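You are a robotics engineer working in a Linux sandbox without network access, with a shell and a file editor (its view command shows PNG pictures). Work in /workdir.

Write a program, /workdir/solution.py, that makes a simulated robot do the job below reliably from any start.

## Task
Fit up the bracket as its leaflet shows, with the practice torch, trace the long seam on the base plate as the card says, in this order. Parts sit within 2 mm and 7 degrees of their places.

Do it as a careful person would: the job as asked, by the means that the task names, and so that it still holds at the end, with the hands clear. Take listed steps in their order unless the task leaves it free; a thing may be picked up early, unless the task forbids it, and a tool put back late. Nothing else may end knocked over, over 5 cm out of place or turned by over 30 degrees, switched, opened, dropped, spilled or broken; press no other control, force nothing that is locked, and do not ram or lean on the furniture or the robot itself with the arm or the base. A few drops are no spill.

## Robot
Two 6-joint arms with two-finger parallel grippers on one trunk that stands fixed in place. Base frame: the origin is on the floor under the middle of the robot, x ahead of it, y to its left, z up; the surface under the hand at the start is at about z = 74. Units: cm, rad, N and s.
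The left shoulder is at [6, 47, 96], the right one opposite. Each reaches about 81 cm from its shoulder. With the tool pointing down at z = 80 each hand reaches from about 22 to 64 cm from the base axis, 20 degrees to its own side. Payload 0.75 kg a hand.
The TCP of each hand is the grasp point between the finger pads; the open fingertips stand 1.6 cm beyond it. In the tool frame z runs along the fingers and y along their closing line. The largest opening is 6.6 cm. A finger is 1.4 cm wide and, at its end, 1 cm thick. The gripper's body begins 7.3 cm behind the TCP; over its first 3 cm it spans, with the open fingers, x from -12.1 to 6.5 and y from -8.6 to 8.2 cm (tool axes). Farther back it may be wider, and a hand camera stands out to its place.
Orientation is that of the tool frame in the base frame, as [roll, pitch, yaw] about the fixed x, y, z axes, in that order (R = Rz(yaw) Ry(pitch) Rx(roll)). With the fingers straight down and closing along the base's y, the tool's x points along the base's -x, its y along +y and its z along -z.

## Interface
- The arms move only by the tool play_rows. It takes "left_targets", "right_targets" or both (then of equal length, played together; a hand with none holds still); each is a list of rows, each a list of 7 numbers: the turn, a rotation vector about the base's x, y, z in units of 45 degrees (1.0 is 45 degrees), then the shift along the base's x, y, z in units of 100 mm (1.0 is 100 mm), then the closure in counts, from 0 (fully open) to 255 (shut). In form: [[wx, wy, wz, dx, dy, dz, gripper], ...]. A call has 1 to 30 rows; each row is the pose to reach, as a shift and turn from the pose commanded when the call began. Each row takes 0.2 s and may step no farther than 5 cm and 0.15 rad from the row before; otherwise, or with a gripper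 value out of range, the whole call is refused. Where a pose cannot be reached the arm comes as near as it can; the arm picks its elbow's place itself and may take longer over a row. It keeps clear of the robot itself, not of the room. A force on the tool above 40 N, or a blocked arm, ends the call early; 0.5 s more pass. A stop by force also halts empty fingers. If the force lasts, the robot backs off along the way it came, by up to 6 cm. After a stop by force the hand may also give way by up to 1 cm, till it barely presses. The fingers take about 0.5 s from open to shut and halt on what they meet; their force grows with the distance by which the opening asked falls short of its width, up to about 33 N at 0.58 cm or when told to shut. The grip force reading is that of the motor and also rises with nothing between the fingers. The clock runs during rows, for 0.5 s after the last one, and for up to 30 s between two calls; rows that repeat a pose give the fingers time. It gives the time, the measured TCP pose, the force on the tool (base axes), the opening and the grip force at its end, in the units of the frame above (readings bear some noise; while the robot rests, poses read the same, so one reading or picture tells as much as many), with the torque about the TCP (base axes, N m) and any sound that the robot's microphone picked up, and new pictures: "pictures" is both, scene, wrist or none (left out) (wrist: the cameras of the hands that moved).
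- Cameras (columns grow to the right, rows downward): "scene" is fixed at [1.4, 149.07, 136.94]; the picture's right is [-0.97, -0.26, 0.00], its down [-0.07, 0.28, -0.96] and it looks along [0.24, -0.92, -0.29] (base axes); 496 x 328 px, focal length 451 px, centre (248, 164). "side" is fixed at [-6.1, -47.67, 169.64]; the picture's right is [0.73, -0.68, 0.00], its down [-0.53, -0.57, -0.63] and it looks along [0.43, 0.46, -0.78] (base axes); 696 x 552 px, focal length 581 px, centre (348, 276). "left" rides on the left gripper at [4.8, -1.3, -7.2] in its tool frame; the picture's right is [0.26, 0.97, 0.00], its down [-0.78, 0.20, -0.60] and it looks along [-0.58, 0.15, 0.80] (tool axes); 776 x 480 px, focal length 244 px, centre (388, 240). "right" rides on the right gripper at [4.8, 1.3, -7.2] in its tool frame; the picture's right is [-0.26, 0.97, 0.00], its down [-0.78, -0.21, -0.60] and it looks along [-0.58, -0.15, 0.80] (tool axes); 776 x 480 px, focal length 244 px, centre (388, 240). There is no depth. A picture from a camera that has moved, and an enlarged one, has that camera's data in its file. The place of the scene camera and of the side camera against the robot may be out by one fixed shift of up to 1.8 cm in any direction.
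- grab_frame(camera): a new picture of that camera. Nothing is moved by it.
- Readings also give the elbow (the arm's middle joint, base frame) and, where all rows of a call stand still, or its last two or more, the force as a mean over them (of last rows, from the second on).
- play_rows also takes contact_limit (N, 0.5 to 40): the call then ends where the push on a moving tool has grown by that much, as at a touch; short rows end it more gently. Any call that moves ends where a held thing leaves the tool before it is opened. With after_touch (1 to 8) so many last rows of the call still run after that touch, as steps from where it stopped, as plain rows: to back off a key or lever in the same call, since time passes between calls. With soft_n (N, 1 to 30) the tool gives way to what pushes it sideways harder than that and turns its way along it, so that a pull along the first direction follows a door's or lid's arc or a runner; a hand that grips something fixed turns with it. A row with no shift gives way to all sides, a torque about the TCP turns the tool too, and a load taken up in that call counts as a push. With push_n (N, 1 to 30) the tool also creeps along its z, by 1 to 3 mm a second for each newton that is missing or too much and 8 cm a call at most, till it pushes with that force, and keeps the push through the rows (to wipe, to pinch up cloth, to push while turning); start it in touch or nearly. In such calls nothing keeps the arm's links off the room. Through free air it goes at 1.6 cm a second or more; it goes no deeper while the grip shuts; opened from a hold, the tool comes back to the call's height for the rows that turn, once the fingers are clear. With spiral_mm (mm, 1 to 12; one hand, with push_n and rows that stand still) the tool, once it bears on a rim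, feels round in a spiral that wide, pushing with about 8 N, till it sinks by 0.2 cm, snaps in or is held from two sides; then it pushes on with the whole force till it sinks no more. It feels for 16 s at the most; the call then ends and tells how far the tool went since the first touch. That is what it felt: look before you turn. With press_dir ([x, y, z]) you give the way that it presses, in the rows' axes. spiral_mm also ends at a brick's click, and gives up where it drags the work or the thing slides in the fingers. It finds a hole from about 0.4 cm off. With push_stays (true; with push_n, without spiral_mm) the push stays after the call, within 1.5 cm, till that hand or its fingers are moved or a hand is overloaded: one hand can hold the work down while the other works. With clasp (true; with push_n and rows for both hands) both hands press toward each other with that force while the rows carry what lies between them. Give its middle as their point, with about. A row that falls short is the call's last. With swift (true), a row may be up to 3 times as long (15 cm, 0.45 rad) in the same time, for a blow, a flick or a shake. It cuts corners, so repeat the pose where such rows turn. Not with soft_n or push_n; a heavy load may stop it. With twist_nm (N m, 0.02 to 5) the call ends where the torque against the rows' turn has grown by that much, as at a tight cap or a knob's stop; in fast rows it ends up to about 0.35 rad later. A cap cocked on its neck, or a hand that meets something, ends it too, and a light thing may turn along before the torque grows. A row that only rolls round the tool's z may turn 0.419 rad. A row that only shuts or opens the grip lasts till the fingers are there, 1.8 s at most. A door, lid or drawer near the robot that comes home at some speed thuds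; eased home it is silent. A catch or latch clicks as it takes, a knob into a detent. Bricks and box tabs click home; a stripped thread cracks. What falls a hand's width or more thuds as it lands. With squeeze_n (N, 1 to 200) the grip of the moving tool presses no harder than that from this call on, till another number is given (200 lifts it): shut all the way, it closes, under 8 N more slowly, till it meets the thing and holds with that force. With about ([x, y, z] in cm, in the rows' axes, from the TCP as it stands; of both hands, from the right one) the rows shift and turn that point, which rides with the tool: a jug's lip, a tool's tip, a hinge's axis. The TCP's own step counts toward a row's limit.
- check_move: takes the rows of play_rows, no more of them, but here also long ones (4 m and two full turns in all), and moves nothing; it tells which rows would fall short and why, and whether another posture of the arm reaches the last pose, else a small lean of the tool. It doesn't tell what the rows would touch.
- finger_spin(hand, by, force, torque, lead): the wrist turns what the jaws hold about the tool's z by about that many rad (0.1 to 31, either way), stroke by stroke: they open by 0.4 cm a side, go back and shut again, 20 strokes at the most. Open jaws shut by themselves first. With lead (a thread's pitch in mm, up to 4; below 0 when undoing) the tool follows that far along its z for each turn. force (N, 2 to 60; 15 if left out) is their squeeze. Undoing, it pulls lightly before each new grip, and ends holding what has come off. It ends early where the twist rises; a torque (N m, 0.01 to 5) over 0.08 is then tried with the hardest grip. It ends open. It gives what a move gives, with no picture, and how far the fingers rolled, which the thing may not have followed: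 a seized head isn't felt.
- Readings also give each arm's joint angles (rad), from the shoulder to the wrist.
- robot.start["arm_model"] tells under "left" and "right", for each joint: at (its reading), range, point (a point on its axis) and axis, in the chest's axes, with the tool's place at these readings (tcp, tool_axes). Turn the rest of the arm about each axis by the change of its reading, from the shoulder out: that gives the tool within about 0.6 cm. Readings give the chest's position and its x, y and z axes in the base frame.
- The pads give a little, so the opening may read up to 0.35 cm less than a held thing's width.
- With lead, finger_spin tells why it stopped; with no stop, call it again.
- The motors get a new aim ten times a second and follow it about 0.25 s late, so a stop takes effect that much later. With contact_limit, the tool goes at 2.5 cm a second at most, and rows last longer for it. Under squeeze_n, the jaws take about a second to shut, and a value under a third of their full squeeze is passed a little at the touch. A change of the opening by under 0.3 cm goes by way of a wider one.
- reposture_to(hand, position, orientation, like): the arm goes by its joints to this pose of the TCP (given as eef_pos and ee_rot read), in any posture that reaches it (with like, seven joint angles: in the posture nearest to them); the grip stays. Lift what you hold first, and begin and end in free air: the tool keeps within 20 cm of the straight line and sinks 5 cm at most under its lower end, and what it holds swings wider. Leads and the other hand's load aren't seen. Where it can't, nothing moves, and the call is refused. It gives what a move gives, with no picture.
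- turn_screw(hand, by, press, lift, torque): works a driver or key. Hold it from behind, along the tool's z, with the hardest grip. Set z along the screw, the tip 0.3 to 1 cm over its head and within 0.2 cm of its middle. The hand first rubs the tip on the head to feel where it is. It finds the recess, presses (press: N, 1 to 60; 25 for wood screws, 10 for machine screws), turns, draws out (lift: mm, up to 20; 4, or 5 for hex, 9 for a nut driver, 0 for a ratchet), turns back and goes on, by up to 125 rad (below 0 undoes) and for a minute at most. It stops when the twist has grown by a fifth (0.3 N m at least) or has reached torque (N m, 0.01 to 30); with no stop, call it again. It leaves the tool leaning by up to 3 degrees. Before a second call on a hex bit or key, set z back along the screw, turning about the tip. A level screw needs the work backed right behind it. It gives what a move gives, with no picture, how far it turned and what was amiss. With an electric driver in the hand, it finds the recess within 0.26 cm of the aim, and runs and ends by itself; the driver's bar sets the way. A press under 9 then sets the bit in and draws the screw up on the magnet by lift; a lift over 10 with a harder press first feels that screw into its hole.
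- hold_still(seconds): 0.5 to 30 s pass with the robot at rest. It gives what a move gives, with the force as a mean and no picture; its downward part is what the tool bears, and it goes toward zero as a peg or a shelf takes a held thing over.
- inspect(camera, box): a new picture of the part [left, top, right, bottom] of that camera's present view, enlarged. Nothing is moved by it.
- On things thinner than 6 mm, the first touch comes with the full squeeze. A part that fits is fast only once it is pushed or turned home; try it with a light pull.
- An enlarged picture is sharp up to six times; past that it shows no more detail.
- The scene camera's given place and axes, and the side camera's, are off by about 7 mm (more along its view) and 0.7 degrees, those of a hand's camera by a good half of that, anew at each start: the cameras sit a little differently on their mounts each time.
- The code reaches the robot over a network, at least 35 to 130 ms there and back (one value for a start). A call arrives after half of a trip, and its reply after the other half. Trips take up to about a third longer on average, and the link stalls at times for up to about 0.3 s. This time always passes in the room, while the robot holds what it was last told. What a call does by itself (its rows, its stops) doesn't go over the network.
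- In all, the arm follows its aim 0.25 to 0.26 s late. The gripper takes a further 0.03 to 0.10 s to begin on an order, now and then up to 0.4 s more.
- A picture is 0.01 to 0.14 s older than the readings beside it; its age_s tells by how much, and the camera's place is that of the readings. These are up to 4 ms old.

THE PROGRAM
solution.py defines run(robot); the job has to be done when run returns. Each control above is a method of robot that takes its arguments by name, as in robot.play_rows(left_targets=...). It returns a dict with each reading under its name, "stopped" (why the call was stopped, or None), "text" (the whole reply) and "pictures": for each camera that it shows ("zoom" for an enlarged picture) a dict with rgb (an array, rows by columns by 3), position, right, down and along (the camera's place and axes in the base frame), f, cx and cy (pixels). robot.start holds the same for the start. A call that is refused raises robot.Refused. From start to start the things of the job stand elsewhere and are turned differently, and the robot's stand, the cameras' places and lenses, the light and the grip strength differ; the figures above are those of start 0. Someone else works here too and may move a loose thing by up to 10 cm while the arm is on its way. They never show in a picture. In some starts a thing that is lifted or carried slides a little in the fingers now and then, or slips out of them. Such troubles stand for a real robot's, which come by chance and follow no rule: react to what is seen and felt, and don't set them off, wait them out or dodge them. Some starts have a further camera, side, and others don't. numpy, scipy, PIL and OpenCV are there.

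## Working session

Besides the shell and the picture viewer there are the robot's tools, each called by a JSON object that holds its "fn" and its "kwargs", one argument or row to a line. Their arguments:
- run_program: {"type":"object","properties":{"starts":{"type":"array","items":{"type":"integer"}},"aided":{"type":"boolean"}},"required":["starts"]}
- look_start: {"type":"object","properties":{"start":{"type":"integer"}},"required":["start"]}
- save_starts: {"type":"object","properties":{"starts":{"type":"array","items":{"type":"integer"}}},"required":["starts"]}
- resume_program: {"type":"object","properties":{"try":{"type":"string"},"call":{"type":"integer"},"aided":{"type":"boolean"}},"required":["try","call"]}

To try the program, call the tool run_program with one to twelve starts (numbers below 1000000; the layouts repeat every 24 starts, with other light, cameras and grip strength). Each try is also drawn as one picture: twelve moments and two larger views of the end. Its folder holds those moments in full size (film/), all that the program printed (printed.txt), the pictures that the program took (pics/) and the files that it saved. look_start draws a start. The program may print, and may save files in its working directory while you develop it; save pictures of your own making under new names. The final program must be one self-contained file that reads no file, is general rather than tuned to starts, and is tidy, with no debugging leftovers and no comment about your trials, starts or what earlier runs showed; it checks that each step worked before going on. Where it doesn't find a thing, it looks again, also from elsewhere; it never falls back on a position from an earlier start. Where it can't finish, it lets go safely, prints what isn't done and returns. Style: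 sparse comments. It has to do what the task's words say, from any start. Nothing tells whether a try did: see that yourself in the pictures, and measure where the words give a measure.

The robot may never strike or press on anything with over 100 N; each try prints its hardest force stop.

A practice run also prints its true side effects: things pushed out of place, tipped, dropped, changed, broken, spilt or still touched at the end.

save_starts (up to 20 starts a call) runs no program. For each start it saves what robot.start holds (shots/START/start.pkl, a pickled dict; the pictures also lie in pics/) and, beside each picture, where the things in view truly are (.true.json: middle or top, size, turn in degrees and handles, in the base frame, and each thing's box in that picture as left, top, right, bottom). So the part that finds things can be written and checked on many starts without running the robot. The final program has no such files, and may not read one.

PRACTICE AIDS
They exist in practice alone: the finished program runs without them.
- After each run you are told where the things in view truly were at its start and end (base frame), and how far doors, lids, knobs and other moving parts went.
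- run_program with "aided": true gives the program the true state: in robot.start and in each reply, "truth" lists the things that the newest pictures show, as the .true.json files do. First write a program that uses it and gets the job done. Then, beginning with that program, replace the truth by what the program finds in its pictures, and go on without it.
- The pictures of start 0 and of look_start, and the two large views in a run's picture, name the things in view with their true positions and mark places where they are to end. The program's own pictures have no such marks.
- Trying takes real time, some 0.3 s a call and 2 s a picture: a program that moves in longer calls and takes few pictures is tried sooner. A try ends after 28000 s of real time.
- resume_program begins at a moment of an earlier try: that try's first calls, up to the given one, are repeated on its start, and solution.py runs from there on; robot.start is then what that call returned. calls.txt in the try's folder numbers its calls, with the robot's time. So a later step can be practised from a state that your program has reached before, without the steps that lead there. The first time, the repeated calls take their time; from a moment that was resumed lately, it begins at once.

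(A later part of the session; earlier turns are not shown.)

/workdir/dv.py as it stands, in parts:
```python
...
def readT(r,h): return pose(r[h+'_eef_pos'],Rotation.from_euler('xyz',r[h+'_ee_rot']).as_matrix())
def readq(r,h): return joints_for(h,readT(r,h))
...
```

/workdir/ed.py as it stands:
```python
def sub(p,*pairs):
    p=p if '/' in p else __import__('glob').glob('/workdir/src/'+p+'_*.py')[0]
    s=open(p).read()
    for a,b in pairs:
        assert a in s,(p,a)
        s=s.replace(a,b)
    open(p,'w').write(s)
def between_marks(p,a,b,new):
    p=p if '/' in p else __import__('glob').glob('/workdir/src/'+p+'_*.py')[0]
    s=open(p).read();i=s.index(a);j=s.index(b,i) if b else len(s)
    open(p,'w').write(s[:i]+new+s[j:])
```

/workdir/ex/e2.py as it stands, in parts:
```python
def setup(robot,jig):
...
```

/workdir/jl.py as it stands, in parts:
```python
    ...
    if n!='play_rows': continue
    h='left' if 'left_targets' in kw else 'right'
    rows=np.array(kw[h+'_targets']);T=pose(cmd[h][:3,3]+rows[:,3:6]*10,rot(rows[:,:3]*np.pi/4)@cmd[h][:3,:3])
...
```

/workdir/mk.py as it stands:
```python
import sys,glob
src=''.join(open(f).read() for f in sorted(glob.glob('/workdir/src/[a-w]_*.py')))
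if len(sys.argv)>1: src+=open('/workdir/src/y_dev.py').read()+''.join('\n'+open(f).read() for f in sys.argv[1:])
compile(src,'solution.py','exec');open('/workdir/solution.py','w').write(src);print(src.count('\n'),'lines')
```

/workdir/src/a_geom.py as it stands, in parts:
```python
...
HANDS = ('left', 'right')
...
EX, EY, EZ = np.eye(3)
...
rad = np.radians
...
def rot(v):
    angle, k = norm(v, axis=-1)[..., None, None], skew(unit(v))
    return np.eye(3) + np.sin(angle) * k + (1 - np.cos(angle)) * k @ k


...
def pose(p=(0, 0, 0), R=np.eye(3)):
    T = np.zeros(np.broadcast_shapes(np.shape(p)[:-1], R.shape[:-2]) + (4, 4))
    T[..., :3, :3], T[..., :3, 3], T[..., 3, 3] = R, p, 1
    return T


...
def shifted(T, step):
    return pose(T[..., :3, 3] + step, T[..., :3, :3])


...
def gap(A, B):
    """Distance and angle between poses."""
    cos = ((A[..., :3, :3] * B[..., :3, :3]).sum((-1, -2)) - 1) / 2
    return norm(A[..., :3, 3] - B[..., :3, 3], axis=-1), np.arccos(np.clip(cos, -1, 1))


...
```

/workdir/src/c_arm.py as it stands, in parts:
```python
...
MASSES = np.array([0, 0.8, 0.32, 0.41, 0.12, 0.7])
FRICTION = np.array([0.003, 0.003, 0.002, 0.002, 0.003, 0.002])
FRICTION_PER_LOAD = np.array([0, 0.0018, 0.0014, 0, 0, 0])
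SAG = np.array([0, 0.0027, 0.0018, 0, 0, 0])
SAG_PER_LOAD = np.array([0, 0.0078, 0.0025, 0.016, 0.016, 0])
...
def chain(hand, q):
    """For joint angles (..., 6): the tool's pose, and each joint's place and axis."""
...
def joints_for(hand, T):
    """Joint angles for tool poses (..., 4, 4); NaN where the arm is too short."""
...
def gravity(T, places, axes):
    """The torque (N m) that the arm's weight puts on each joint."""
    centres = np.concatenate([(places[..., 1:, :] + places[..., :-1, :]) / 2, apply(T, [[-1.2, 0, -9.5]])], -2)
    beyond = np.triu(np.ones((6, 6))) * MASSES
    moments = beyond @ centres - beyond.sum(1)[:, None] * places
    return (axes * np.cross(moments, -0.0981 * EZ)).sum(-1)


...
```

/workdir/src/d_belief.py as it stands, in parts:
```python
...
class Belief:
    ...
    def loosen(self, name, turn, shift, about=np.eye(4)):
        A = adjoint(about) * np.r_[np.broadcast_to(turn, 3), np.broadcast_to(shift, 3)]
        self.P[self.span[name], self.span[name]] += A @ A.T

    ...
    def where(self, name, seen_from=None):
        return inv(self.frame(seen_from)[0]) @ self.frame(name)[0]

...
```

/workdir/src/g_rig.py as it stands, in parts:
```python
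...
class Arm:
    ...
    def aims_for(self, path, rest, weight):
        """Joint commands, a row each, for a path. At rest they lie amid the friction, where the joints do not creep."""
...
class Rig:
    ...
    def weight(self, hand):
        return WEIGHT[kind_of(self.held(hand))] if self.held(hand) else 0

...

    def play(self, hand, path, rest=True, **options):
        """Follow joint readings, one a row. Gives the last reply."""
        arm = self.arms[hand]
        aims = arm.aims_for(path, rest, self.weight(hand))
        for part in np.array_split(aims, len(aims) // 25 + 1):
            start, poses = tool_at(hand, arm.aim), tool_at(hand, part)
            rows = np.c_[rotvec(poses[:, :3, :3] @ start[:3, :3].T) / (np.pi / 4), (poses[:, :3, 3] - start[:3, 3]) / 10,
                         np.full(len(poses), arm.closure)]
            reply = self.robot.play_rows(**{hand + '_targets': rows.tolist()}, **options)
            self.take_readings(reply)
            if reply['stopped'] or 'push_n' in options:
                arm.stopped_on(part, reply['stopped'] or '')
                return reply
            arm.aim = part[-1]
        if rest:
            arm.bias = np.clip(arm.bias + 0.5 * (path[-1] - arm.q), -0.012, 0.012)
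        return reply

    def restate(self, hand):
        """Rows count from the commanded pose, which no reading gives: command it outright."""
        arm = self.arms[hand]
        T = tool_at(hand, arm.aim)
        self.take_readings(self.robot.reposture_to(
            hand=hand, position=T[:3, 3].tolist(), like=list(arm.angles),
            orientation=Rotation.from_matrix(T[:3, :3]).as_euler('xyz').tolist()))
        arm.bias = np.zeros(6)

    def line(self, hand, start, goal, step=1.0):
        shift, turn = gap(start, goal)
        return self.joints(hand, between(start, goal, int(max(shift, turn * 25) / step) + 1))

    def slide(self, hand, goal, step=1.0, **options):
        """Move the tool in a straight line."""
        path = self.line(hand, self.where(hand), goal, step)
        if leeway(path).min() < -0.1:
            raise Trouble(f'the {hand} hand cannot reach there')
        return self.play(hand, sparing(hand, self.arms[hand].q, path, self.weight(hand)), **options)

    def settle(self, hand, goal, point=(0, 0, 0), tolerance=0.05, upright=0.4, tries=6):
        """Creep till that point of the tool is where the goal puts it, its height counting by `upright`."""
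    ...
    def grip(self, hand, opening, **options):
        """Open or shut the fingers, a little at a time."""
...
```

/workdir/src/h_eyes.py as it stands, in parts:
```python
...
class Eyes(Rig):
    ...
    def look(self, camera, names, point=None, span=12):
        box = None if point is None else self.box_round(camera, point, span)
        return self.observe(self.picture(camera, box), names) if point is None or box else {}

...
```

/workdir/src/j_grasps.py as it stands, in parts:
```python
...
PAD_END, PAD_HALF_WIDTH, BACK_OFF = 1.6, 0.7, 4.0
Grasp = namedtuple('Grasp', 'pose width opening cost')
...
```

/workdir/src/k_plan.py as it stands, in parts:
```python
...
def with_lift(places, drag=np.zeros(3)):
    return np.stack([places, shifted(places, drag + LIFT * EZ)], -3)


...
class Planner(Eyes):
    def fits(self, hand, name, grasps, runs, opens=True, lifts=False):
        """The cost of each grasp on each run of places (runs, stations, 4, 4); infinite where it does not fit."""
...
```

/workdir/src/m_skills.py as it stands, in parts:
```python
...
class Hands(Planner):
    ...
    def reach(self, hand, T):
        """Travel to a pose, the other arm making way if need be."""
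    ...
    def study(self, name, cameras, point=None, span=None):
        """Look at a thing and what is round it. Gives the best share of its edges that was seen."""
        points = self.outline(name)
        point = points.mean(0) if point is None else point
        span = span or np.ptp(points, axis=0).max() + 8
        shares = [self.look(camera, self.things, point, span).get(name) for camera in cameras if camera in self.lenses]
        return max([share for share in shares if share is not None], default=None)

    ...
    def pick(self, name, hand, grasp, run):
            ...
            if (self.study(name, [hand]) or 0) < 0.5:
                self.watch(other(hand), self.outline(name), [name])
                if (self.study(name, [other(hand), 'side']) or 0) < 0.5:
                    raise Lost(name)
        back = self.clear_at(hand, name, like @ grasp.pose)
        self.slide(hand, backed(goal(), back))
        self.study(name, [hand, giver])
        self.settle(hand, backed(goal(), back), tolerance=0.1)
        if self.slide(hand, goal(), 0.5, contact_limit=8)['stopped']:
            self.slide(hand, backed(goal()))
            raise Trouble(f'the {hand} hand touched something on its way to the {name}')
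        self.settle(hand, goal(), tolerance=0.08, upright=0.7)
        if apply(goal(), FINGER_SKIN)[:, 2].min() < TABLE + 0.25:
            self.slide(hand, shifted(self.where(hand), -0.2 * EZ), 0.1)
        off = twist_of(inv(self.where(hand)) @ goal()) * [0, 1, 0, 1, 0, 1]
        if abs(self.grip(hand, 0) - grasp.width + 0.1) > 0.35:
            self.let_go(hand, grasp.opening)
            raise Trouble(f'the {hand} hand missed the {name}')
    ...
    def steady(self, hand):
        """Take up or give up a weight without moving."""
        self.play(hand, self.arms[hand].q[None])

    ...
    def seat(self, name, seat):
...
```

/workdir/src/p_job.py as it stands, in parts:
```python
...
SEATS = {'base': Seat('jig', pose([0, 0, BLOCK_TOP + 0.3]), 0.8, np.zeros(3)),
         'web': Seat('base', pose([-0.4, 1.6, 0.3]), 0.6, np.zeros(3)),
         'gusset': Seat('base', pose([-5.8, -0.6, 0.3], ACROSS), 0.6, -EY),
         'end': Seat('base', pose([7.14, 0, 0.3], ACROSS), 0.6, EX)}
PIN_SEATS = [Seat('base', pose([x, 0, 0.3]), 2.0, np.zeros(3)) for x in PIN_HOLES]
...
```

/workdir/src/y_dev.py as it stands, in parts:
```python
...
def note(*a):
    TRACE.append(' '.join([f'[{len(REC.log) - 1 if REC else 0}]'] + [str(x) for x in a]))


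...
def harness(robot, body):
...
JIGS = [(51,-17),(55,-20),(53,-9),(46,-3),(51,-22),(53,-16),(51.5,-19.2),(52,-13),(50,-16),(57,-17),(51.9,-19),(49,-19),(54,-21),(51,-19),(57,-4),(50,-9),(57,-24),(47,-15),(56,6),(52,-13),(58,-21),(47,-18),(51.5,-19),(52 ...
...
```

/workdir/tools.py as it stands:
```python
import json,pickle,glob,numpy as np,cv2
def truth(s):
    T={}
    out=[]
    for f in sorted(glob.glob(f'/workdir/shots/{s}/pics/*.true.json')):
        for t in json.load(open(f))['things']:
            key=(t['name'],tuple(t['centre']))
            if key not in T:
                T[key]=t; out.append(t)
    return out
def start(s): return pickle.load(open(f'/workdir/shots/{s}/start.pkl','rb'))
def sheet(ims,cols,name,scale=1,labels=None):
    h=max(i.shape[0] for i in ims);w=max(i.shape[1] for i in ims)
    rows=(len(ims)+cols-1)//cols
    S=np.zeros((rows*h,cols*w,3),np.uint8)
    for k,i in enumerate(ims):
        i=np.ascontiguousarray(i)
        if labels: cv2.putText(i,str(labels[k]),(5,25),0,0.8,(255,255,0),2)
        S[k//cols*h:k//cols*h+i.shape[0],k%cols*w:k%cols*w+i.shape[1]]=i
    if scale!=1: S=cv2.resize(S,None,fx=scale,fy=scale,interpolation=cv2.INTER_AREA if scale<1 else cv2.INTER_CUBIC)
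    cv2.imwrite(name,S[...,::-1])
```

```bash
cd /workdir; grep -v " see " runs/019*/trace.txt | sed -n '32,215p' | cut -c1-200
```

```text
[43]   play right want [0. 0. 0. 0. 0. 0.] got [-1.4  0.1 -1.6 -4.7  2.4  2.9] bias [-0.5 -0.9 -1.7 11.1  1.7 -8.4]
[44]   play left want [0. 0. 0. 0. 0. 0.] got [ 0.9 -0.2 -0.4 -0.6  0.7  1. ] bias [-0.1  0.5  1.1 -5.2  0.1  3. ]
[45] grip left 7.4 -> 6.59 F[-0.9  0.6  0.8] 
[46] slide left miss [-0.04  0.13 -0.65] F[-1.5  0.3 -1.4]  
[48] plan base 0.3 finish right w5.8 cinf z[-0.71  0.   -0.7 ] p[2.56 0.02 0.49] 
[50] travel left [ 33.96  39.54 110.54] tilt 21 q[-0.25 -0.45  1.9   0.    1.35  0.  ] 
[51] travel right [ 51.9 -21.6  81.2] tilt 46 q[0.24 0.71 1.58 1.02 0.92 1.13] 
[53] watch left dist 33 
[58] slide right miss [0.01 0.07 0.3 ] F[ 0.3 -1.1 -5.8]  
[59] slide right miss [0.01 0.07 0.23] F[ 0.5 -0.2 -6. ]  
[63]   play right want [  4.    0.    0.  -13.  -11.3  16.1] got [  5.2  -0.6   0.6  -7.6 -12.8  13.2] bias [ 0.6  5.6 -0.9  4.3 -1.5 -0.6]
[64]   play right want [-1.   0.   0.  -5.7  0.5  3.1] got [-0.6  0.5 -1.1 -1.5  1.9 -0.5] bias [ 0.   5.8 -1.2  1.6 -0.8  0.9]
[65]   play right want [-0.5  0.   0.  -5.3 -0.1  4.4] got [-0.1 -0.6  0.1 -0.9 -1.1  0.7] bias [-0.2  5.6 -0.6 -0.5 -1.5  2.7]
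[66]   play right want [-1.6  0.   6.   8.9 -2.6 -9.2] got [-2.7  0.4  1.9  0.6  0.5 -3.9] bias [-0.4  5.9 -0.7 -2.7 -1.   4.5]
[66] settle right left 0.083 
[66] over [ 0.   -0.01 -0.    0.1   0.05  1.07] [0.07 0.04 1.07]
[67] slide right miss [ 0.05 -0.05  0.06] F[-4.2 -0.4 -3.5]  
[68] slide right miss [-0.01 -0.07 -0.03] F[ 1.7 -0.6 -4.5]  
[69] slide right miss [-0.   -0.02  0.11] F[-3.9 -1.4 -2.1]  
[70] slide right miss [0.05 0.03 0.46] F[-8.9 -3.2  3.3]  
[73] down -0.03951084928613113 [-0.02  0.06 -0.02] [0.02 0.06 0.04] [-8.9 -3.2  3.3]
[74]   play right want [0. 0. 0. 0. 0. 0.] got [-0.1  0.3 -0.6 -0.7  0.7  2.1] bias [ 0.1  5.7  1.4  1.5 -2.6  1.8]
[75] grip right 7.4 -> 6.56 F[-1.4  0.5 -0.1] 
[76] slide right miss [-0.14 -0.08 -0.78] F[ 1.   0.3 -0.1]  
[79] seated [-0.01  0.   -0.   -0.01  0.03 -0.02]
[79] plan pin 1 1.9 pick right w1.8 c1.5 z[-0.71  0.   -0.71] p[0.78 0.   2.28] (2.6s)
[80] grip right 3.4 -> 3.4 F[ 1.  -0.3 -1. ] 
[81] travel left [ 34.07  39.35 110.29] tilt 21 q[-0.25 -0.45  1.9   0.    1.35  0.  ] 
[82] travel right [47.13  0.17 82.25] tilt 45 q[0.72 0.8  1.35 0.98 0.54 1.73] 
[84]   play right want [ 15.5  62.  -74.  -10.4  -0.9  22.1] got [ 14.4  57.7 -70.1 -16.1  -0.9  25.8] bias [ 0.  -1.8 -0.3  0.5 -0.4  3.6]
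[84] slide right miss [ 0.02 -0.12  0.08] F[-3.8 -2.6 -0.3]  
[86]   play right want [  3.6   0.    3.8  10.9 -14.4  -8.7] got [  4.6  -0.2   0.3  -5.8 -10.3   9.6] bias [ 0.6  0.4 -2.3  3.4 -0.4  1.8]
[86] settle right left 0.042 
[87] slide right miss [-0.16  0.11 -0.1 ] F[-0.9  0.2  0.2]  
[88]   play right want [ -5.7   0.    0.   16.2   5.7 -18.6] got [ -7.9   0.1  -1.7  17.5  10.  -19.2] bias [-1.2 -0.4 -0.9  8.8 -1.9 -5.5]
[89]   play right want [ 2.8  0.   0.  -9.8 -3.5  9. ] got [ 3.8  0.3  0.2 -8.5 -8.6  6.2] bias [-0.1 -0.5 -0.1  8.1 -4.1 -5.3]
[89] settle right left 0.060 
[90] grip right 0.0 -> 1.65 F[-2.2 -1.  -0.6] 
[91] slide right miss [ 0.05 -0.04 -0.34] F[ 0.3  0.9 -0.9]  
[92] plan pin 1 0.0 finish right w1.6 cinf z[-0.7  -0.   -0.72] p[0.73 0.   2.34] (1.3s)
[93] travel right [ 51.71 -29.6   84.03] tilt 44 q[0.08 0.61 1.64 0.91 1.04 1.13] 
[95] watch left dist 38 
[100] slide right miss [0.   0.01 0.17] F[-0.6 -0.1  0.5]  
[101] slide right miss [0.08 0.03 0.06] F[-0.8 -0.8 -0.1]  
[105]   play right want [ 3.1  0.   0.  -6.8 -3.7  5.1] got [ 1.9 -0.4  1.3 -0.4 -5.4 -0.5] bias [ 0.1 -3.3  0.6  5.2  1.5 -1.5]
[106]   play right want [ 0.   0.   0.  -3.1  2.6  2.3] got [ 0.7 -0.9  1.5 -3.2  0.7  6.1] bias [ 0.7 -3.  -0.   1.9  2.4  1.2]
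[106] settle right left 0.031 
[106] over [-0.   -0.01 -0.   -0.02 -0.01  2.23] [-0.02 -0.02  2.29]
[107] slide right miss [ 0.05 -0.04  0.08] F[ 1.  -0.4  0.4]  
[108] slide right miss [-0.03 -0.02  0.12] F[-2.8  0.2  1.3]  
[109] slide right miss [-0.03 -0.03  0.25] F[-0.9 -2.   4.7]  
[110] slide right miss [-0.02  0.    0.22] F[-2.9 -2.3  4.4]  
[111] slide right miss [-0.03  0.    0.39] F[-2.9 -2.2  5.3]  
[112] slide right miss [-0.02 -0.03  0.64] F[-8.7 -4.4 10.8]  
[115] down 0.5309558710234938 [-0.   -0.04  0.54] [0.02 0.05 0.55] [-8.7 -4.4 10.8]
[116]   play right want [0. 0. 0. 0. 0. 0.] got [-0.1  0.7 -1.5 -1.7  2.2  1.4] bias [ 0.4 -2.6 -0.8  2.   3.3 -0.7]
[117] grip right 3.2 -> 3.23 F[ 0.1 -0.4 -0.4] 
[118] slide right miss [-0.11 -0.   -0.27] F[-0.5 -0.2 -0.4]  
[121] seated [-0.01  0.02 -0.   -0.03 -0.06  0.53]
[121] plan pin 0 3.7 pick left w1.8 c1.5 z[-0.71  0.   -0.71] p[0.78 0.   2.28] (1.5s)
[122] grip left 3.4 -> 3.37 F[0.4 0.  0.8] 
[125] travel left [60.44 21.   80.99] tilt 45 q[-0.28  0.79  1.41 -1.06  0.62  1.57] 
[127] slide left miss [0.08 0.05 0.21] F[ 0.9  0.  -0.3]  
[129]   play left want [ -5.4   0.    0.   26.2  -9.3 -29.2] got [ -6.   -0.5   0.8  31.1  -8.2 -28.4] bias [ 0.9 -1.5  1.5 -1.3 -0.3 -0.4]
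[129] settle left left 0.055 
[130] slide left miss [ 0.09  0.07 -0.06] F[-0.3 -0.1 -0.8]  
[131]   play left want [ 0.   0.   0.  -4.6  5.7  5. ] got [-0.2  0.5 -1.4 -8.3  5.2  5.7] bias [ 0.9 -2.4  3.  -7.2 -0.2  2.7]
[131] settle left left 0.078 
[132] grip left 0.0 -> 1.61 F[ 2.  -0.9  0. ] 
[133] slide left miss [-0.16  0.05 -0.58] F[ 2.1 -0.8 -1.2]  
[134] plan pin 0 1.8 finish left w1.6 cinf z[-0.72  0.   -0.69] p[0.77 0.02 2.21] 
[136] travel left [51.11 -8.63 84.32] tilt 46 q[-0.89  1.03  0.83  0.02  0.5  -0.02] 
[138] watch right dist 19 
[143] slide left miss [-0.04 -0.1   0.17] F[-0.1  0.9  0.5]  
[144] slide left miss [0.03 0.03 0.06] F[-0.7  1.1  0.3]  
[148]   play left want [-0.7  0.   4.6 -0.5 -2.5  2.5] got [-1.7  0.7  8.  10.5 -2.5 -6.2] bias [ 0.2  0.1 -3.6  1.5  0.4 -2.5]
[149]   play left want [  1.    0.   -5.4 -10.6   2.5   8.6] got [  1.9  -0.7 -11.6 -17.2   5.2  14.4] bias [ 0.7 -0.3 -5.3 -4.   0.4  1.8]
[150]   play left want [-1.   0.   8.5  6.4 -5.7 -5.4] got [ -1.6   0.9  15.1  10.2 -11.9 -10.9] bias [ 0.2  0.1 -2.2 -0.7 -0.9 -1.1]
[151]   play left want [ 0.6  0.  -9.2 -3.2  9.3  5. ] got [  2.5  -0.7 -14.9  -6.8  16.5   9.3] bias [ 0.6 -0.4 -5.5 -2.6  2.2  1.6]
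[151] settle left left 0.135 
[151] over [ 0.   -0.01  0.   -0.05  0.1   2.49] [-0.05  0.09  2.44]
[152] slide left miss [-0.06 -0.03  0.08] F[-4.1  6.1  0.7]  
[153] slide left miss [ 0.02 -0.07  0.18] F[-7.2  7.3  3.9]  
[154] slide left miss [ 0.02 -0.08  0.37] F[-0.7  1.   4.3]  
[155] slide left miss [ 0.13 -0.12  0.7 ] F[-8.7 10.7  5.6]  
[158] down 1.3753186908279247 [0.06 0.02 1.33] [0.1  0.07 1.35] [-8.7 10.7  5.6]
[159] slide left miss [-0.11  0.09 -0.62] F[ 4.7 -4.8 -2.7]  
[160] slide left miss [-0.12 -0.03 -0.22] F[-1.1  1.8 -0.6]  
[164]   play left want [  0.5  14.2 -49.9   4.6  66.   -5.6] got [  0.6   7.3 -49.4  14.5  61.3 -14.2] bias [ 0.1 -5.7 -2.4  3.6 -3.  -3.7]
[165]   play left want [ -0.1   0.   18.6  -8.2 -17.7   7.1] got [ -0.8  -1.2  17.6   0.4 -12.4  -2.6] bias [ 0.  -2.2 -2.6 -1.4 -0.7  0.6]
[166]   play left want [  0.5   9.1 -19.7  -9.   17.4  10.3] got [  2.1   8.5 -25.8 -20.   21.1  19.9] bias [ 0.4 -1.6 -2.1 -5.7 -3.4  5.4]
[167]   play left want [-1.6  0.   7.6 10.8 -5.4 -9.1] got [ -1.8   0.8   8.4   9.  -10.   -4.8] bias [-0.4 -1.4  0.9 -0.1 -5.2  0.7]
[167] settle left left 0.061 
[167] over [ 0.   -0.   -0.    0.06 -0.03  2.25] [ 0.06 -0.    2.23]
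[168] slide left miss [ 0.08 -0.01  0.09] F[-5.   6.1  1.8]  
[169] slide left miss [ 0.1  -0.08  0.42] F[-2.   3.6  7.1]  
[170] slide left miss [ 0.01 -0.05  0.47] F[-3.   3.3  3.7]  
[171] slide left miss [ 0.05 -0.11  0.46] F[-5.   7.3  3.7]  
[172] slide left miss [ 0.05 -0.15  0.53] F[-5.9  8.2  3.6]  
[173] slide left miss [ 0.08 -0.18  0.85] F[-8.   8.6  5.9]  
[176] down 0.7451792337172094 [0.11 0.02 0.72] [0.16 0.06 0.75] [-8.   8.6  5.9]
[177]   play left want [0. 0. 0. 0. 0. 0.] got [-1.2  0.9 -1.1  9.2  0.3 -8.4] bias [-0.3 -1.7  0.5  0.8 -2.8 -1.5]
[178] grip left 3.3 -> 3.22 F[ 2.6 -1.6 -0.6] 
[179] slide left miss [-0.07  0.09 -0.55] F[ 4.1 -5.  -0.1]  
[182] seated [-0.  0. -0. -0.  0.  0.]
[182] plan web 5.8 pick left w0.5 c1.7 z[ 0.71  0.   -0.71] p[-2.58  0.    5.48] (2.9s)
[183] grip left 2.1 -> 2.05 F[ 0.6  0.2 -1.5] 
[185] travel left [54.22 15.18 83.7 ] tilt 45 q[-0.34  0.85  1.19 -0.89  1.11 -1.37] 
[187]   play left want [-3.  -2.7  8.   1.4 -9.1 -0.5] got [ -4.5  -1.6  11.7  -0.2 -14.7   4.5] bias [-0.6 -3.5 -2.2 -4.9  0.8  3. ]
[187] slide left miss [-0.04 -0.05 -0.17] F[ 0.3  0.1 -0.8]  
[188] settle left left 0.079 
[189] slide left miss [0.   0.05 0.37] F[-3.   0.9 -0.1]  
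[190]   play left want [-0.4  9.7 -5.1 -2.8 -0.2  0.2] got [ -0.1  11.3 -12.1  -3.6   3.7  -0.2] bias [-0.   0.9 -6.7 -5.5  3.5  0.5]
[191]   play left want [-1.6  0.   0.  11.6  0.6 -9.7] got [-0.   0.5  1.8  9.6 -1.2 -3.4] bias [-0.1  0.1 -3.2 -5.1  1.5  0.8]
[192]   play left want [ 0.   0.   0.  -5.2  2.4 -0.2] got [-0.4 -1.8  3.7 -3.3 -1.4  1.2] bias [-0.9 -0.1 -4.1 -4.   2.4 -2.4]
[192] settle left left 0.047 
[193] grip left 0.0 -> 0.46 F[-1.6  0.3  0.1] 
[194] slide left miss [ 0.14 -0.14 -0.21] F[ 4.9 -1.5 -4.3]  
[195] plan web 3.4 pass right w0.5 c1.4 z[-0.5   0.   -0.87] p[1.31 0.   5.17] (3.3s)
[198] travel left [36.89 -2.6  91.66] tilt 64 q[-1.21  0.54  1.71  1.72  0.66  1.12] 
[199] grip right 2.1 -> 2.06 F[-1.3  0.7 -0.2] 
[200] travel right [40.5  -5.04 96.77] tilt 12 q[ 0.81  0.67  0.89  0.18  1.53 -1.8 ] 
[203]   play right want [ 0.1 12.  -2.4 -4.  -3.5  4.5] got [ 0.2  7.2 -3.  -1.1 -0.8  2.4] bias [ 0.1 -7.1  2.6  5.2 -1.1 -2.6]
[203] slide right miss [-0.08  0.01  0.29] F[ 0.3 -1.   0.4]  
[206]   play right want [  0.3   0.   10.   -4.2 -11.    2.9] got [ -0.6   0.3  13.4  -5.  -11.7   3.6] bias [ 0.  -4.7  2.9  3.8 -2.5 -1.6]
[206] settle right left 0.096 
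[207] slide right miss [-0.1  -0.    0.17] F[-3.  -3.3 -2.2]  
[208]   play right want [-0.8  0.   5.6 -1.5 -9.8  2.8] got [-0.4  0.4 -1.2 -0.3 -8.2  3.6] bias [ 0.1 -1.6 -1.9  3.5 -0.8 -0. ]
[209]   play right want [-0.5  0.   5.8 -1.1 -0.6 -0.9] got [ 0.5 -1.2  9.5 -2.4 -5.8 -0.8] bias [-0.1 -1.9  1.5  2.9 -1.6 -0.4]
[209] settle right left 0.043 
[210] grip right 0.0 -> 0.5 F[1.6 1.3 0.9] 
[211]   play right want [0. 0. 0. 0. 0. 0.] got [-0.8  2.2 -5.1 -0.   7.1 -0.2] bias [-0.6 -1.3 -0.3  3.6  1.  -0.5]
[212]   play left want [0. 0. 0. 0. 0. 0.] got [ 0.5 -0.1  1.   2.9  0.2 -2.8] bias [ 0.5  0.5  1.5  1.6  1.8 -3.9]
[213] grip left 2.1 -> 2.07 F[-0.4  1.6  0.6] 
[214] slide left miss [-0.06  0.15 -0.59] F[ 0.1  1.2 -0.9]  
[216] plan web 0.0 finish right w0.5 cinf z[-0.49  0.   -0.87] p[ 1.28 -0.01  5.13] 
[218] travel left [ 33.8   39.77 110.43] tilt 21 q[-0.25 -0.45  1.9   0.    1.35  0.  ] 
[219] travel right [ 53.28 -20.04  85.76] tilt 29 q[ 0.35  0.65  1.37  0.57  0.99 -1.5 ] 
[221] watch left dist 33 
[226] slide right miss [-0.05  0.07  0.05] F[-2.1 -1.5 -3.9]  
[227] slide right miss [0.05 0.01 0.03] F[ 1.   0.8 -2.7]  
[231]   play right want [ 3.8  0.   0.  -9.1 -1.5 12.2] got [ 4.4 -1.4  1.8 -9.2 -9.9 12.5] bias [-0.1  0.4  1.5  3.9 -2.4  0.7]
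[232]   play right want [ 0.   0.   0.  -0.5  6.2  0.4] got [ 0.3 -0.2 -0.4 -2.3  6.5  1.8] bias [-0.4  1.1  0.6  3.9  1.8  0.6]
[232] settle right left 0.023 
[232] over [ 0.   -0.01  0.    0.02  0.    0.89] [0.01 0.   0.88]
[233] slide right miss [0.03 0.04 0.1 ] F[ 1.8  0.6 -1.1]  
[234] slide right miss [0.02 0.01 0.16] F[ 0.2  0.2 -2.1]  
[235] slide right miss [-0.07  0.    0.18] F[ 1.8 -0.8 -2.1]  
[236] slide right miss [0.03 0.03 0.49] F[-7.9 -3.4  2. ]  
[239] down -0.01323094749184861 [-0.08  0.05  0.03] [0.09 0.08 0.09] [-7.9 -3.4  2. ]
[240]   play right want [0. 0. 0. 0. 0. 0.] got [-0.6  1.6 -2.3  2.3  2.9 -1.5] bias [-0.5  1.2  0.8  4.8  1.7 -0.1]
[241] grip right 2.1 -> 2.09 F[2.3 0.2 0. ] 
[242] slide right miss [-0.19  0.   -0.34] F[ 0.   1.1 -0.3]  
[245] seated [ 0.    0.    0.   -0.04  0.06  0.03]
[245] plan gusset 4.7 pick left w0.5 c1.1 z[-0.  0. -1.] p[1.05 0.   4.45] (6.5s)
[246] grip left 2.1 -> 2.08 F[-1.2  0.4  0.2] 
[250] travel left [44.43 13.76 83.66] tilt 1 q[-0.71  0.68  1.3   0.02  1.18  2.53] 
[252]   play left want [  0.   22.4   6.5   4.9 -23.9   7. ] got [ -0.3  23.    2.9   7.3 -17.8   1.5] bias [-0.4 -0.5 -4.   0.3  3.2 -0.4]
[252] slide left miss [0.01 0.03 0.07] F[ 0.3 -0.5 -0.1]  
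[253] settle left left 0.033 
[254] slide left miss [ 0.03 -0.03 -0.07] F[ 2.5 -2.4 -1. ]  
[254] settle left left 0.066 
[255] grip left 0.0 -> 0.41 F[ 1.6 -1.2  0.9] 
[256] slide left miss [-0.06  0.05 -0.36] F[ 2.6 -2.3 -1.1]  
[257] plan gusset 3.5 pass right w0.5 c1.4 z[ 0.87  0.   -0.5 ] p[-1.54  0.    2.1 ] (4.6s)
[260] travel left [34.76 -3.15 93.24] tilt 71 q[-1.3   0.56  1.69  1.74  0.87 -2.24] 
[261] grip right 2.1 -> 2.09 F[-0.9  0.4 -0.5] 
[263] travel right [37.27 -3.95 98.94] tilt 11 q[ 1.03  0.66  0.82 -0.2   1.65  1.42] 
[266] slide right miss [-0.23  0.09  0.11] F[-2.2 -3.2 -1. ]  
[269]   play right want [-2.   0.   4.8 -6.  -6.3 -3.3] got [-1.8  2.  -3.7 -6.9  0.2 -2.1] bias [ 1.1 -1.1  1.6  0.2 -1.3 -0.6]
[269] settle right left 0.067 
[270] STOP stopped in row 6 (right hand): the force on the tool changed by as much as was asked; the commanded pose now lies on the row's line, as far along as t
[270] slide right miss [-0.16 -0.02 -0.16] F[-1.6 -3.7 -1.2]  
[271] slide right miss [ 0.12  0.01 -0.58] F[2.2 5.2 1.2]  
[271] Traceback (most recent call last):
  File "solution.py", line 1622, in harness
    body(REC)
    ~~~~^^^^^
  File "solution.py", line 1704, in body
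    for n in ('web','gusset','end'): r.seat(n,SEATS[n])
                                     ~~~~~~^^^^^^^^^^^^
  File "solution.py", line 1495, in seat
    hand, run = self.bring(name, lambda: self.where(seat.parent) @ seat_runs(name, seat))
                ~~~~~~~~~~^^^^^^^^^^^^^^^^^^^^^^^^^^^^^^^^^^^^^^^^^^^^^^^^^^^^^^^^^^^^^^^
```

View /workdir/runs/019_start22/film.png

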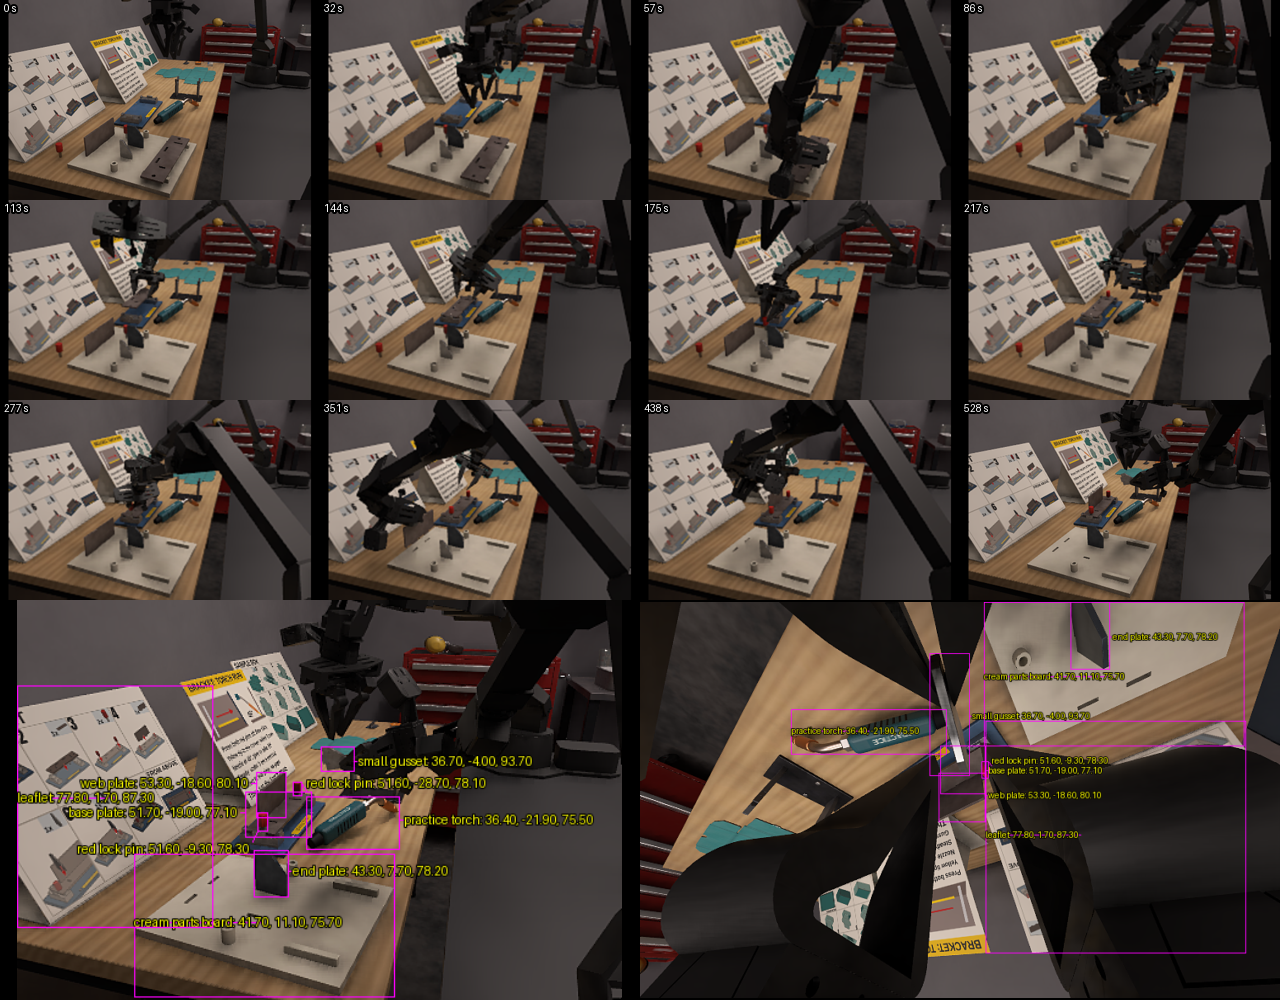

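```bash
cd /workdir; cat > fr.py <<'E'
from dv import *
import sys
import matplotlib
E
cat > fr.py <<'E'
from dv import *
import sys
np.set_printoptions(precision=1,suppress=True,linewidth=200)
for d in sys.argv[1:]:
  for f in glob.glob(f'runs/{d}*/log.pkl'):
    L=pickle.load(open(f,'rb'));S=pickle.load(open(f.replace('log','states'),'rb'))
    cmd={h:readT(L[0][2],h) for h in HANDS};prev={h:readq(L[0][2],h) for h in HANDS};D={h:[] for h in HANDS};ok={h:False for h in HANDS}
    for i,(n,kw,r) in enumerate(L):
        if n=='reposture_to':
            h=kw['hand'];cmd[h]=pose(kw['position'],Rotation.from_euler('xyz',kw['orientation']).as_matrix());prev[h]=readq(r,h);ok[h]=True
        if n!='play_rows': continue
        h='left' if 'left_targets' in kw else 'right'
        rows=np.array(kw[h+'_targets']);T=pose(cmd[h][:3,3]+rows[:,3:6]*10,rot(rows[:,:3]*np.pi/4)@cmd[h][:3,:3])
        a=joints_for(h,T);q=readq(r,h)
        if r['stopped']: ok[h]=False
        if ok[h] and len(a)>=4 and r[h+'_width']>0.6*0 and r[h+'_grasp_force']<5:
            way=np.sign(a[-3]-a[-1])*(abs(a[-3]-a[-1])>0.0015)*(abs(q-prev[h])>0.003)
            D[h].append((a[-3]-q,way,gravity(*chain(h,q)),abs(q-prev[h])))
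        cmd[h]=T[-1];prev[h]=q
    for h in HANDS:
        e,w,g,m=map(np.array,zip(*D[h]))
        for j in range(6):
            k=w[:,j]!=0
            A=np.c_[w[k,j],w[k,j]*abs(g[k,j]),-g[k,j],np.ones(k.sum())]
            if j in(0,): A=A[:,[0,3]]
            x=np.linalg.lstsq(A,e[k,j]*1e3,rcond=None)[0]
            model=(w[k,j]*(FRICTION[j]+FRICTION_PER_LOAD[j]*abs(g[k,j]))-SAG[j]*g[k,j])
            res=(e[k,j]-model)*1e3
            print(f[5:16],h,j,k.sum(),'fit',x,'rms',(A@x-e[k,j]*1e3).std().round(1),'| model res +',res[w[k,j]>0].mean().round(1),res[w[k,j]>0].std().round(1),'-',res[w[k,j]<0].mean().round(1),res[w[k,j]<0].std().round(1),'g',g[k,j].min().round(1),g[k,j].max().round(1))
E
python3 fr.py 019 017 016 2>&1 | cut -c1-200
```

```text
019_start22 left 0 32 fit [10.7 -0.7] rms 17.1 | model res + 7.1 19.4 - -8.4 15.1 g 0.0 0.0
019_start22 left 1 34 fit [30.6 -1.5  3.5  0.7] rms 16.1 | model res + -1.2 14.4 - -11.5 20.4 g 2.6 9.3
019_start22 left 2 34 fit [-7.7  4.2  2.7  0.9] rms 6.6 | model res + -2.1 7.3 - -2.2 6.5 g 1.9 4.1
019_start22 left 3 38 fit [ 12.8  49.3 -13.4   5.2] rms 37.5 | model res + 27.0 43.3 - -17.9 33.4 g -0.5 0.5
019_start22 left 4 32 fit [ 9.9  3.8 -6.3  5.3] rms 20.6 | model res + 13.3 30.0 - -2.6 10.1 g -0.7 0.6
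019_start22 left 5 34 fit [  17.3 1819.5 -505.9   -8. ] rms 55.2 | model res + 39.6 54.4 - -45.4 68.4 g -0.0 0.1
019_start22 right 0 23 fit [ 6.6 -3.7] rms 7.8 | model res + -0.1 2.3 - -7.3 12.1 g 0.0 0.0
019_start22 right 1 19 fit [1.5 2.1 4.3 5.4] rms 12.0 | model res + -6.1 14.2 - -5.6 5.4 g 4.1 8.8
019_start22 right 2 23 fit [-16.2   6.9  -0.4  -7.3] rms 6.9 | model res + 1.6 8.6 - -0.5 4.6 g 2.8 4.0
019_start22 right 3 23 fit [ 1.  27.5 -1.   4.2] rms 13.7 | model res + 10.0 5.8 - -2.5 17.3 g -0.4 0.2
019_start22 right 4 24 fit [ 4.   5.5 16.1 -1.2] rms 6.5 | model res + 0.9 4.8 - -2.9 8.2 g -0.3 0.2
019_start22 right 5 25 fit [  -8.3 2507.3  537.9    2.9] rms 28.6 | model res + 9.9 41.2 - -31.0 54.0 g -0.0 0.1
Traceback (most recent call last):
  File "/workdir/fr.py", line 6, in <module>
    L=pickle.load(open(f,'rb'));S=pickle.load(open(f.replace('log','states'),'rb'))
                                              ~~~~^^^^^^^^^^^^^^^^^^^^^^^^^^^^^^^^
FileNotFoundError: [Errno 2] No such file or directory: 'runs/017_start22/states.pkl'
```

```bash
cd /workdir; sed -i "s/;S=pickle.load(open(f.replace('log','states'),'rb'))//; s/and r\[h+'_grasp_force'\]<5:/and r[h+'_grasp_force']<5 and abs(a[-2]-a[-3]).max()<0.02 and abs(a[-1]-a[-2]).max()<0.03 and abs(a[-1]-q).max()<0.04 and abs(a[-3]-q).max()<0.05:/" fr.py; python3 fr.py 019 016 2>&1 | cut -c1-200
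```

```text
/workdir/fr.py:29: RuntimeWarning: Mean of empty slice.
  print(f[5:16],h,j,k.sum(),'fit',x,'rms',(A@x-e[k,j]*1e3).std().round(1),'| model res +',res[w[k,j]>0].mean().round(1),res[w[k,j]>0].std().round(1),'-',res[w[k,j]<0].mean().round(1),res[w[k,j]<0].std
numpy/_core/_methods.py:144: RuntimeWarning: invalid value encountered in scalar divide
  ret = ret.dtype.type(ret / rcount)
numpy/_core/_methods.py:222: RuntimeWarning: Degrees of freedom <= 0 for slice
  ret = _var(a, axis=axis, dtype=dtype, out=out, ddof=ddof,
numpy/_core/_methods.py:180: RuntimeWarning: invalid value encountered in divide
  arrmean = um.true_divide(arrmean, div, out=arrmean,
numpy/_core/_methods.py:214: RuntimeWarning: invalid value encountered in scalar divide
  ret = ret.dtype.type(ret / rcount)
019_start22 left 0 21 fit [ 2.  -0.3] rms 2.6 | model res + -1.3 3.7 - 0.7 1.4 g 0.0 0.0
019_start22 left 1 22 fit [ 6.9  1.9  2.7 -4.8] rms 2.7 | model res + -0.0 2.7 - -8.9 2.7 g 2.6 8.8
019_start22 left 2 22 fit [-4.3  3.2  2.4  0.5] rms 3.4 | model res + -1.9 3.4 - -1.0 3.7 g 1.9 4.0
019_start22 left 3 26 fit [ 4.  -3.  11.1 -0.8] rms 4.7 | model res + -0.9 5.9 - -4.7 4.7 g -0.4 0.5
019_start22 left 4 23 fit [ 3.  -4.   3.   0.5] rms 2.8 | model res + -0.4 3.0 - 1.8 3.1 g -0.7 0.3
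019_start22 left 5 22 fit [  3.1 179.6 -51.9   1.2] rms 4.2 | model res + 3.9 4.1 - -1.0 5.3 g -0.0 0.1
019_start22 right 0 20 fit [ 3.2 -0.3] rms 2.0 | model res + -0.1 2.3 - -0.5 1.1 g 0.0 0.0
019_start22 right 1 16 fit [10.5  1.3  3.5  2. ] rms 3.0 | model res + -0.2 3.6 - -7.8 2.7 g 4.1 8.8
019_start22 right 2 20 fit [ 8.3 -0.2  0.9 -4. ] rms 4.0 | model res + 0.1 4.5 - -1.8 3.0 g 2.8 3.8
019_start22 right 3 20 fit [ 1.7 11.4 11.8  3.9] rms 3.7 | model res + 9.4 6.0 - 3.2 2.9 g -0.4 0.2
019_start22 right 4 21 fit [  4.4 -10.7   1.2  -1. ] rms 2.9 | model res + -0.6 3.5 - -0.8 2.9 g -0.3 0.2
019_start22 right 5 22 fit [   4.4 -125.3  -68.2   -2.9] rms 4.0 | model res + -1.1 3.0 - -4.5 5.6 g -0.0 0.0
016_start22 left 0 3 fit [3.1 0.7] rms 0.9 | model res + 0.8 0.0 - 0.6 1.1 g 0.0 0.0
016_start22 left 1 5 fit [ 6.1 -1.2  1.2  6.1] rms 2.1 | model res + 0.1 2.5 - nan nan g 4.6 7.3
016_start22 left 2 5 fit [5.9 0.4 3.5 4.8] rms 2.0 | model res + 0.5 2.5 - -1.6 0.0 g 2.7 3.8
016_start22 left 3 5 fit [  2.5 -12.3  12.6  -1.2] rms 0.9 | model res + -0.6 1.1 - -0.5 0.2 g -0.1 -0.0
016_start22 left 4 6 fit [ -31.3  396.5 -146.8   11.2] rms 1.8 | model res + 2.1 0.0 - -0.1 2.5 g -0.1 0.2
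016_start22 left 5 4 fit [      5.  -107618.2  103392.2      -5. ] rms 0.1 | model res + nan nan - -0.1 1.6 g -0.0 0.0
016_start22 right 0 3 fit [ 0.2 -2.4] rms 0.8 | model res + -5.2 0.0 - 0.4 0.9 g 0.0 0.0
016_start22 right 1 3 fit [6.2 2.1 4.  4.8] rms 0.0 | model res + 2.0 1.6 - -5.4 0.0 g 4.2 7.2
016_start22 right 2 3 fit [-1.5  2.8  1.3 -2.6] rms 0.0 | model res + 0.6 0.3 - -2.5 0.0 g 3.5 3.8
016_start22 right 3 3 fit [ 3.4 -2.5 -3.1  2. ] rms 0.0 | model res + 3.0 0.4 - 1.1 0.0 g -0.1 0.1
016_start22 right 4 3 fit [  35.8 -155.2 -155.3  -33.2] rms 0.0 | model res + -0.4 0.0 - -2.2 2.3 g 0.0 0.2
016_start22 right 5 3 fit [   -1.5  5765.4 -9661.1    -0.1] rms 0.0 | model res + -2.7 1.1 - 1.5 0.0 g -0.0 0.0
016_start70 left 0 4 fit [3.  0.2] rms 0.9 | model res + 0.2 0.0 - 0.1 1.1 g 0.0 0.0
016_start70 left 1 5 fit [ 8.1 -1.5  1.5  8.1] rms 0.8 | model res + 0.1 2.1 - nan nan g 4.6 7.3
016_start70 left 2 5 fit [3.9 0.3 2.7 3.1] rms 0.5 | model res + -0.9 1.0 - 1.8 0.0 g 2.7 3.8
016_start70 left 3 5 fit [  -6.1  157.3 -128.9    6.3] rms 0.9 | model res + 0.1 1.4 - 0.6 3.0 g -0.1 -0.0
016_start70 left 4 5 fit [-18.3 239.7 -84.2   6.2] rms 0.5 | model res + -1.7 0.0 - 0.1 0.9 g -0.1 0.2
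016_start70 left 5 4 fit [    -0.7  16638.4 -14928.       0.7] rms 0.2 | model res + nan nan - -0.2 0.8 g -0.0 0.0
016_start70 right 0 3 fit [2.4 0.7] rms 0.2 | model res + 0.2 0.0 - 1.3 0.3 g 0.0 0.0
016_start70 right 1 3 fit [3.5 2.8 3.9 1.9] rms 0.0 | model res + 1.4 0.3 - -7.8 0.0 g 4.2 7.2
016_start70 right 2 3 fit [-3.   3.8  1.1 -4.4] rms 0.0 | model res + 1.7 0.5 - -5.2 0.0 g 3.4 3.8
016_start70 right 3 3 fit [ 2.1  4.9  5.9 -1.8] rms 0.0 | model res + -0.9 0.8 - -2.8 0.0 g -0.1 0.1
016_start70 right 4 3 fit [  27.3 -108.7 -108.8  -23.3] rms 0.0 | model res + 1.0 0.0 - -3.2 1.3 g 0.0 0.2
016_start70 right 5 3 fit [    1.7 -6946.   6946.      5.2] rms 0.0 | model res + 2.0 1.2 - 5.6 0.0 g 0.0 0.0
016_start46 left 0 4 fit [ 2.2 -0.7] rms 0.4 | model res + -1.5 0.0 - 0.1 0.5 g 0.0 0.0
016_start46 left 1 5 fit [ 2.5 -0.5  0.5  2.5] rms 1.7 | model res + 1.2 1.7 - nan nan g 4.6 7.3
016_start46 left 2 6 fit [-7.5  4.7 -0.  -4.9] rms 2.5 | model res + 1.2 3.8 - 0.0 0.7 g 2.7 3.8
016_start46 left 3 4 fit [  -1.8   85.  -114.7    6.5] rms 0.0 | model res + 0.3 0.9 - 0.4 1.7 g -0.1 -0.0
016_start46 left 4 6 fit [-0.3 19.2 11.4 -2.2] rms 1.1 | model res + -4.0 1.0 - -0.7 2.6 g -0.1 0.2
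016_start46 left 5 4 fit [   -0.9 11221.  -8331.4     0.9] rms 0.2 | model res + nan nan - -0.0 1.8 g -0.0 0.0
016_start46 right 0 3 fit [ 2.1 -0.4] rms 0.6 | model res + -1.3 0.0 - 0.6 0.8 g 0.0 0.0
016_start46 right 1 3 fit [4.1 2.5 3.4 2.8] rms 0.0 | model res + 3.8 0.0 - -4.3 0.0 g 4.2 7.1
016_start46 right 2 3 fit [-11.5   5.6  -1.1 -12.8] rms 0.0 | model res + -0.8 1.1 - -3.8 0.0 g 3.5 3.8
016_start46 right 3 3 fit [ 2.3  7.2  8.7 -1.6] rms 0.0 | model res + -0.2 1.1 - -3.1 0.0 g -0.1 0.1
016_start46 right 4 3 fit [  34.4 -155.5 -155.5  -33.1] rms 0.0 | model res + -1.7 0.0 - 0.0 2.5 g 0.0 0.2
016_start46 right 5 3 fit [    0.6  1971.7 -1971.7    -0.8] rms 0.0 | model res + -0.7 0.3 - -0.4 0.0 g -0.0 0.0
```

```bash
cd /workdir; python3 - <<'E'
from ed import *
sub('c',("FRICTION = np.array([0.003, 0.003, 0.002, 0.002, 0.003, 0.002])","FRICTION = np.array([0.0028, 0.007, 0.0015, 0.003, 0.0025, 0.003])"),
("SAG = np.array([0, 0.0027, 0.0018, 0, 0, 0])","SAG = np.array([0, 0.0033, 0.0021, 0.011, 0, 0])"))
sub('g',("arm.bias + 0.5 * (path[-1] - arm.q)","arm.bias + 0.4 * (path[-1] - arm.q)"),
("    def play(self, hand, path, rest=True, **options):\n        \"\"\"Follow joint readings, one a row. Gives the last reply.\"\"\"","    def play(self, hand, path, rest=True, push=0, **options):\n        \"\"\"Follow joint readings, one a row, bearing down with the push (N). Gives the last reply.\"\"\""),
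("arm.aims_for(path, rest, self.weight(hand))","arm.aims_for(path, rest, self.weight(hand) - push)"),
("if reply['stopped'] or 'push_n' in options:","if reply['stopped']:"),("reply['stopped'] or '')","reply['stopped'])"))
sub('m',("""        if self.slide(hand, goal(), 0.5, contact_limit=8)['stopped']:
""","""        self.slide(hand, goal(), 0.5, contact_limit=18)
        if gap(self.where(hand), goal())[0] > 0.7:
"""))
E
cat >> src/m_skills.py <<'E'

    def press(self, name):
        """Press a pin home with shut fingertips. Tells whether it clicked."""
        tilts = [rot(EZ * yaw) @ rot(EY * tilt) @ rot(EX * np.pi) for yaw in rad(np.arange(0, 360, 20)) for tilt in rad([-35, -20, 0, 20, 35])]
        tools = np.array([pose(2.4 * EZ, R) @ pose([0.6 * np.sign(R[2, 0].round(2)), 0, -PAD_END]) for R in tilts])
        ways = Grasp(tools, *np.zeros((3, len(tools))))
        run = with_lift(self.where(name)[None])
        costs = np.array([self.fits(hand, name, ways, run)[0] + 2 * (1 + tools[:, 2, 2]) for hand in HANDS])
        h, j = np.unravel_index(costs.argmin(), costs.shape)
        hand = HANDS[h]

        def goal(height):
            return shifted(self.where(name) @ tools[j], height * EZ)

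        self.grip(hand, 0)
        self.reach(hand, goal(3))
        self.look(hand, self.things)
        self.slide(hand, goal(0.8))
        self.study(name, [hand])
        self.settle(hand, goal(0.5), [0, 0, PAD_END], 0.12)
        self.slide(hand, goal(-0.1), 0.15, rest=False)
        touch = self.where(hand)
        for push in range(4, 40, 4):
            reply = self.play(hand, self.line(hand, touch, shifted(touch, -0.15 * EZ), 0.05), False, push)
            note('push', push, (self.where(hand) - touch)[:3, 3], self.arms[hand].force)
            if 'click' in reply['text'] or reply['stopped']:
                break
        self.steady(hand)
        self.slide(hand, goal(3))
        self.belief.loosen(name, 0.01, [0.02, 0.02, 0.4])
        self.study(name, [hand])
        note('pressed', self.where(name, 'base')[:3, 3])
E
cat > ex/e3.py <<'E'
def body(robot):
    r=setup(robot,JIGS[22])
    r.seat('base',SEATS['base'])
    for k in (1,0): r.seat(f'pin {k}',PIN_SEATS[k]);r.press(f'pin {k}')
    for n in ('web','gusset','end'): r.seat(n,SEATS[n])
def run(robot): harness(robot,body)
E
python3 mk.py ex/e2.py ex/e3.py
```

```text
1738 lines
```

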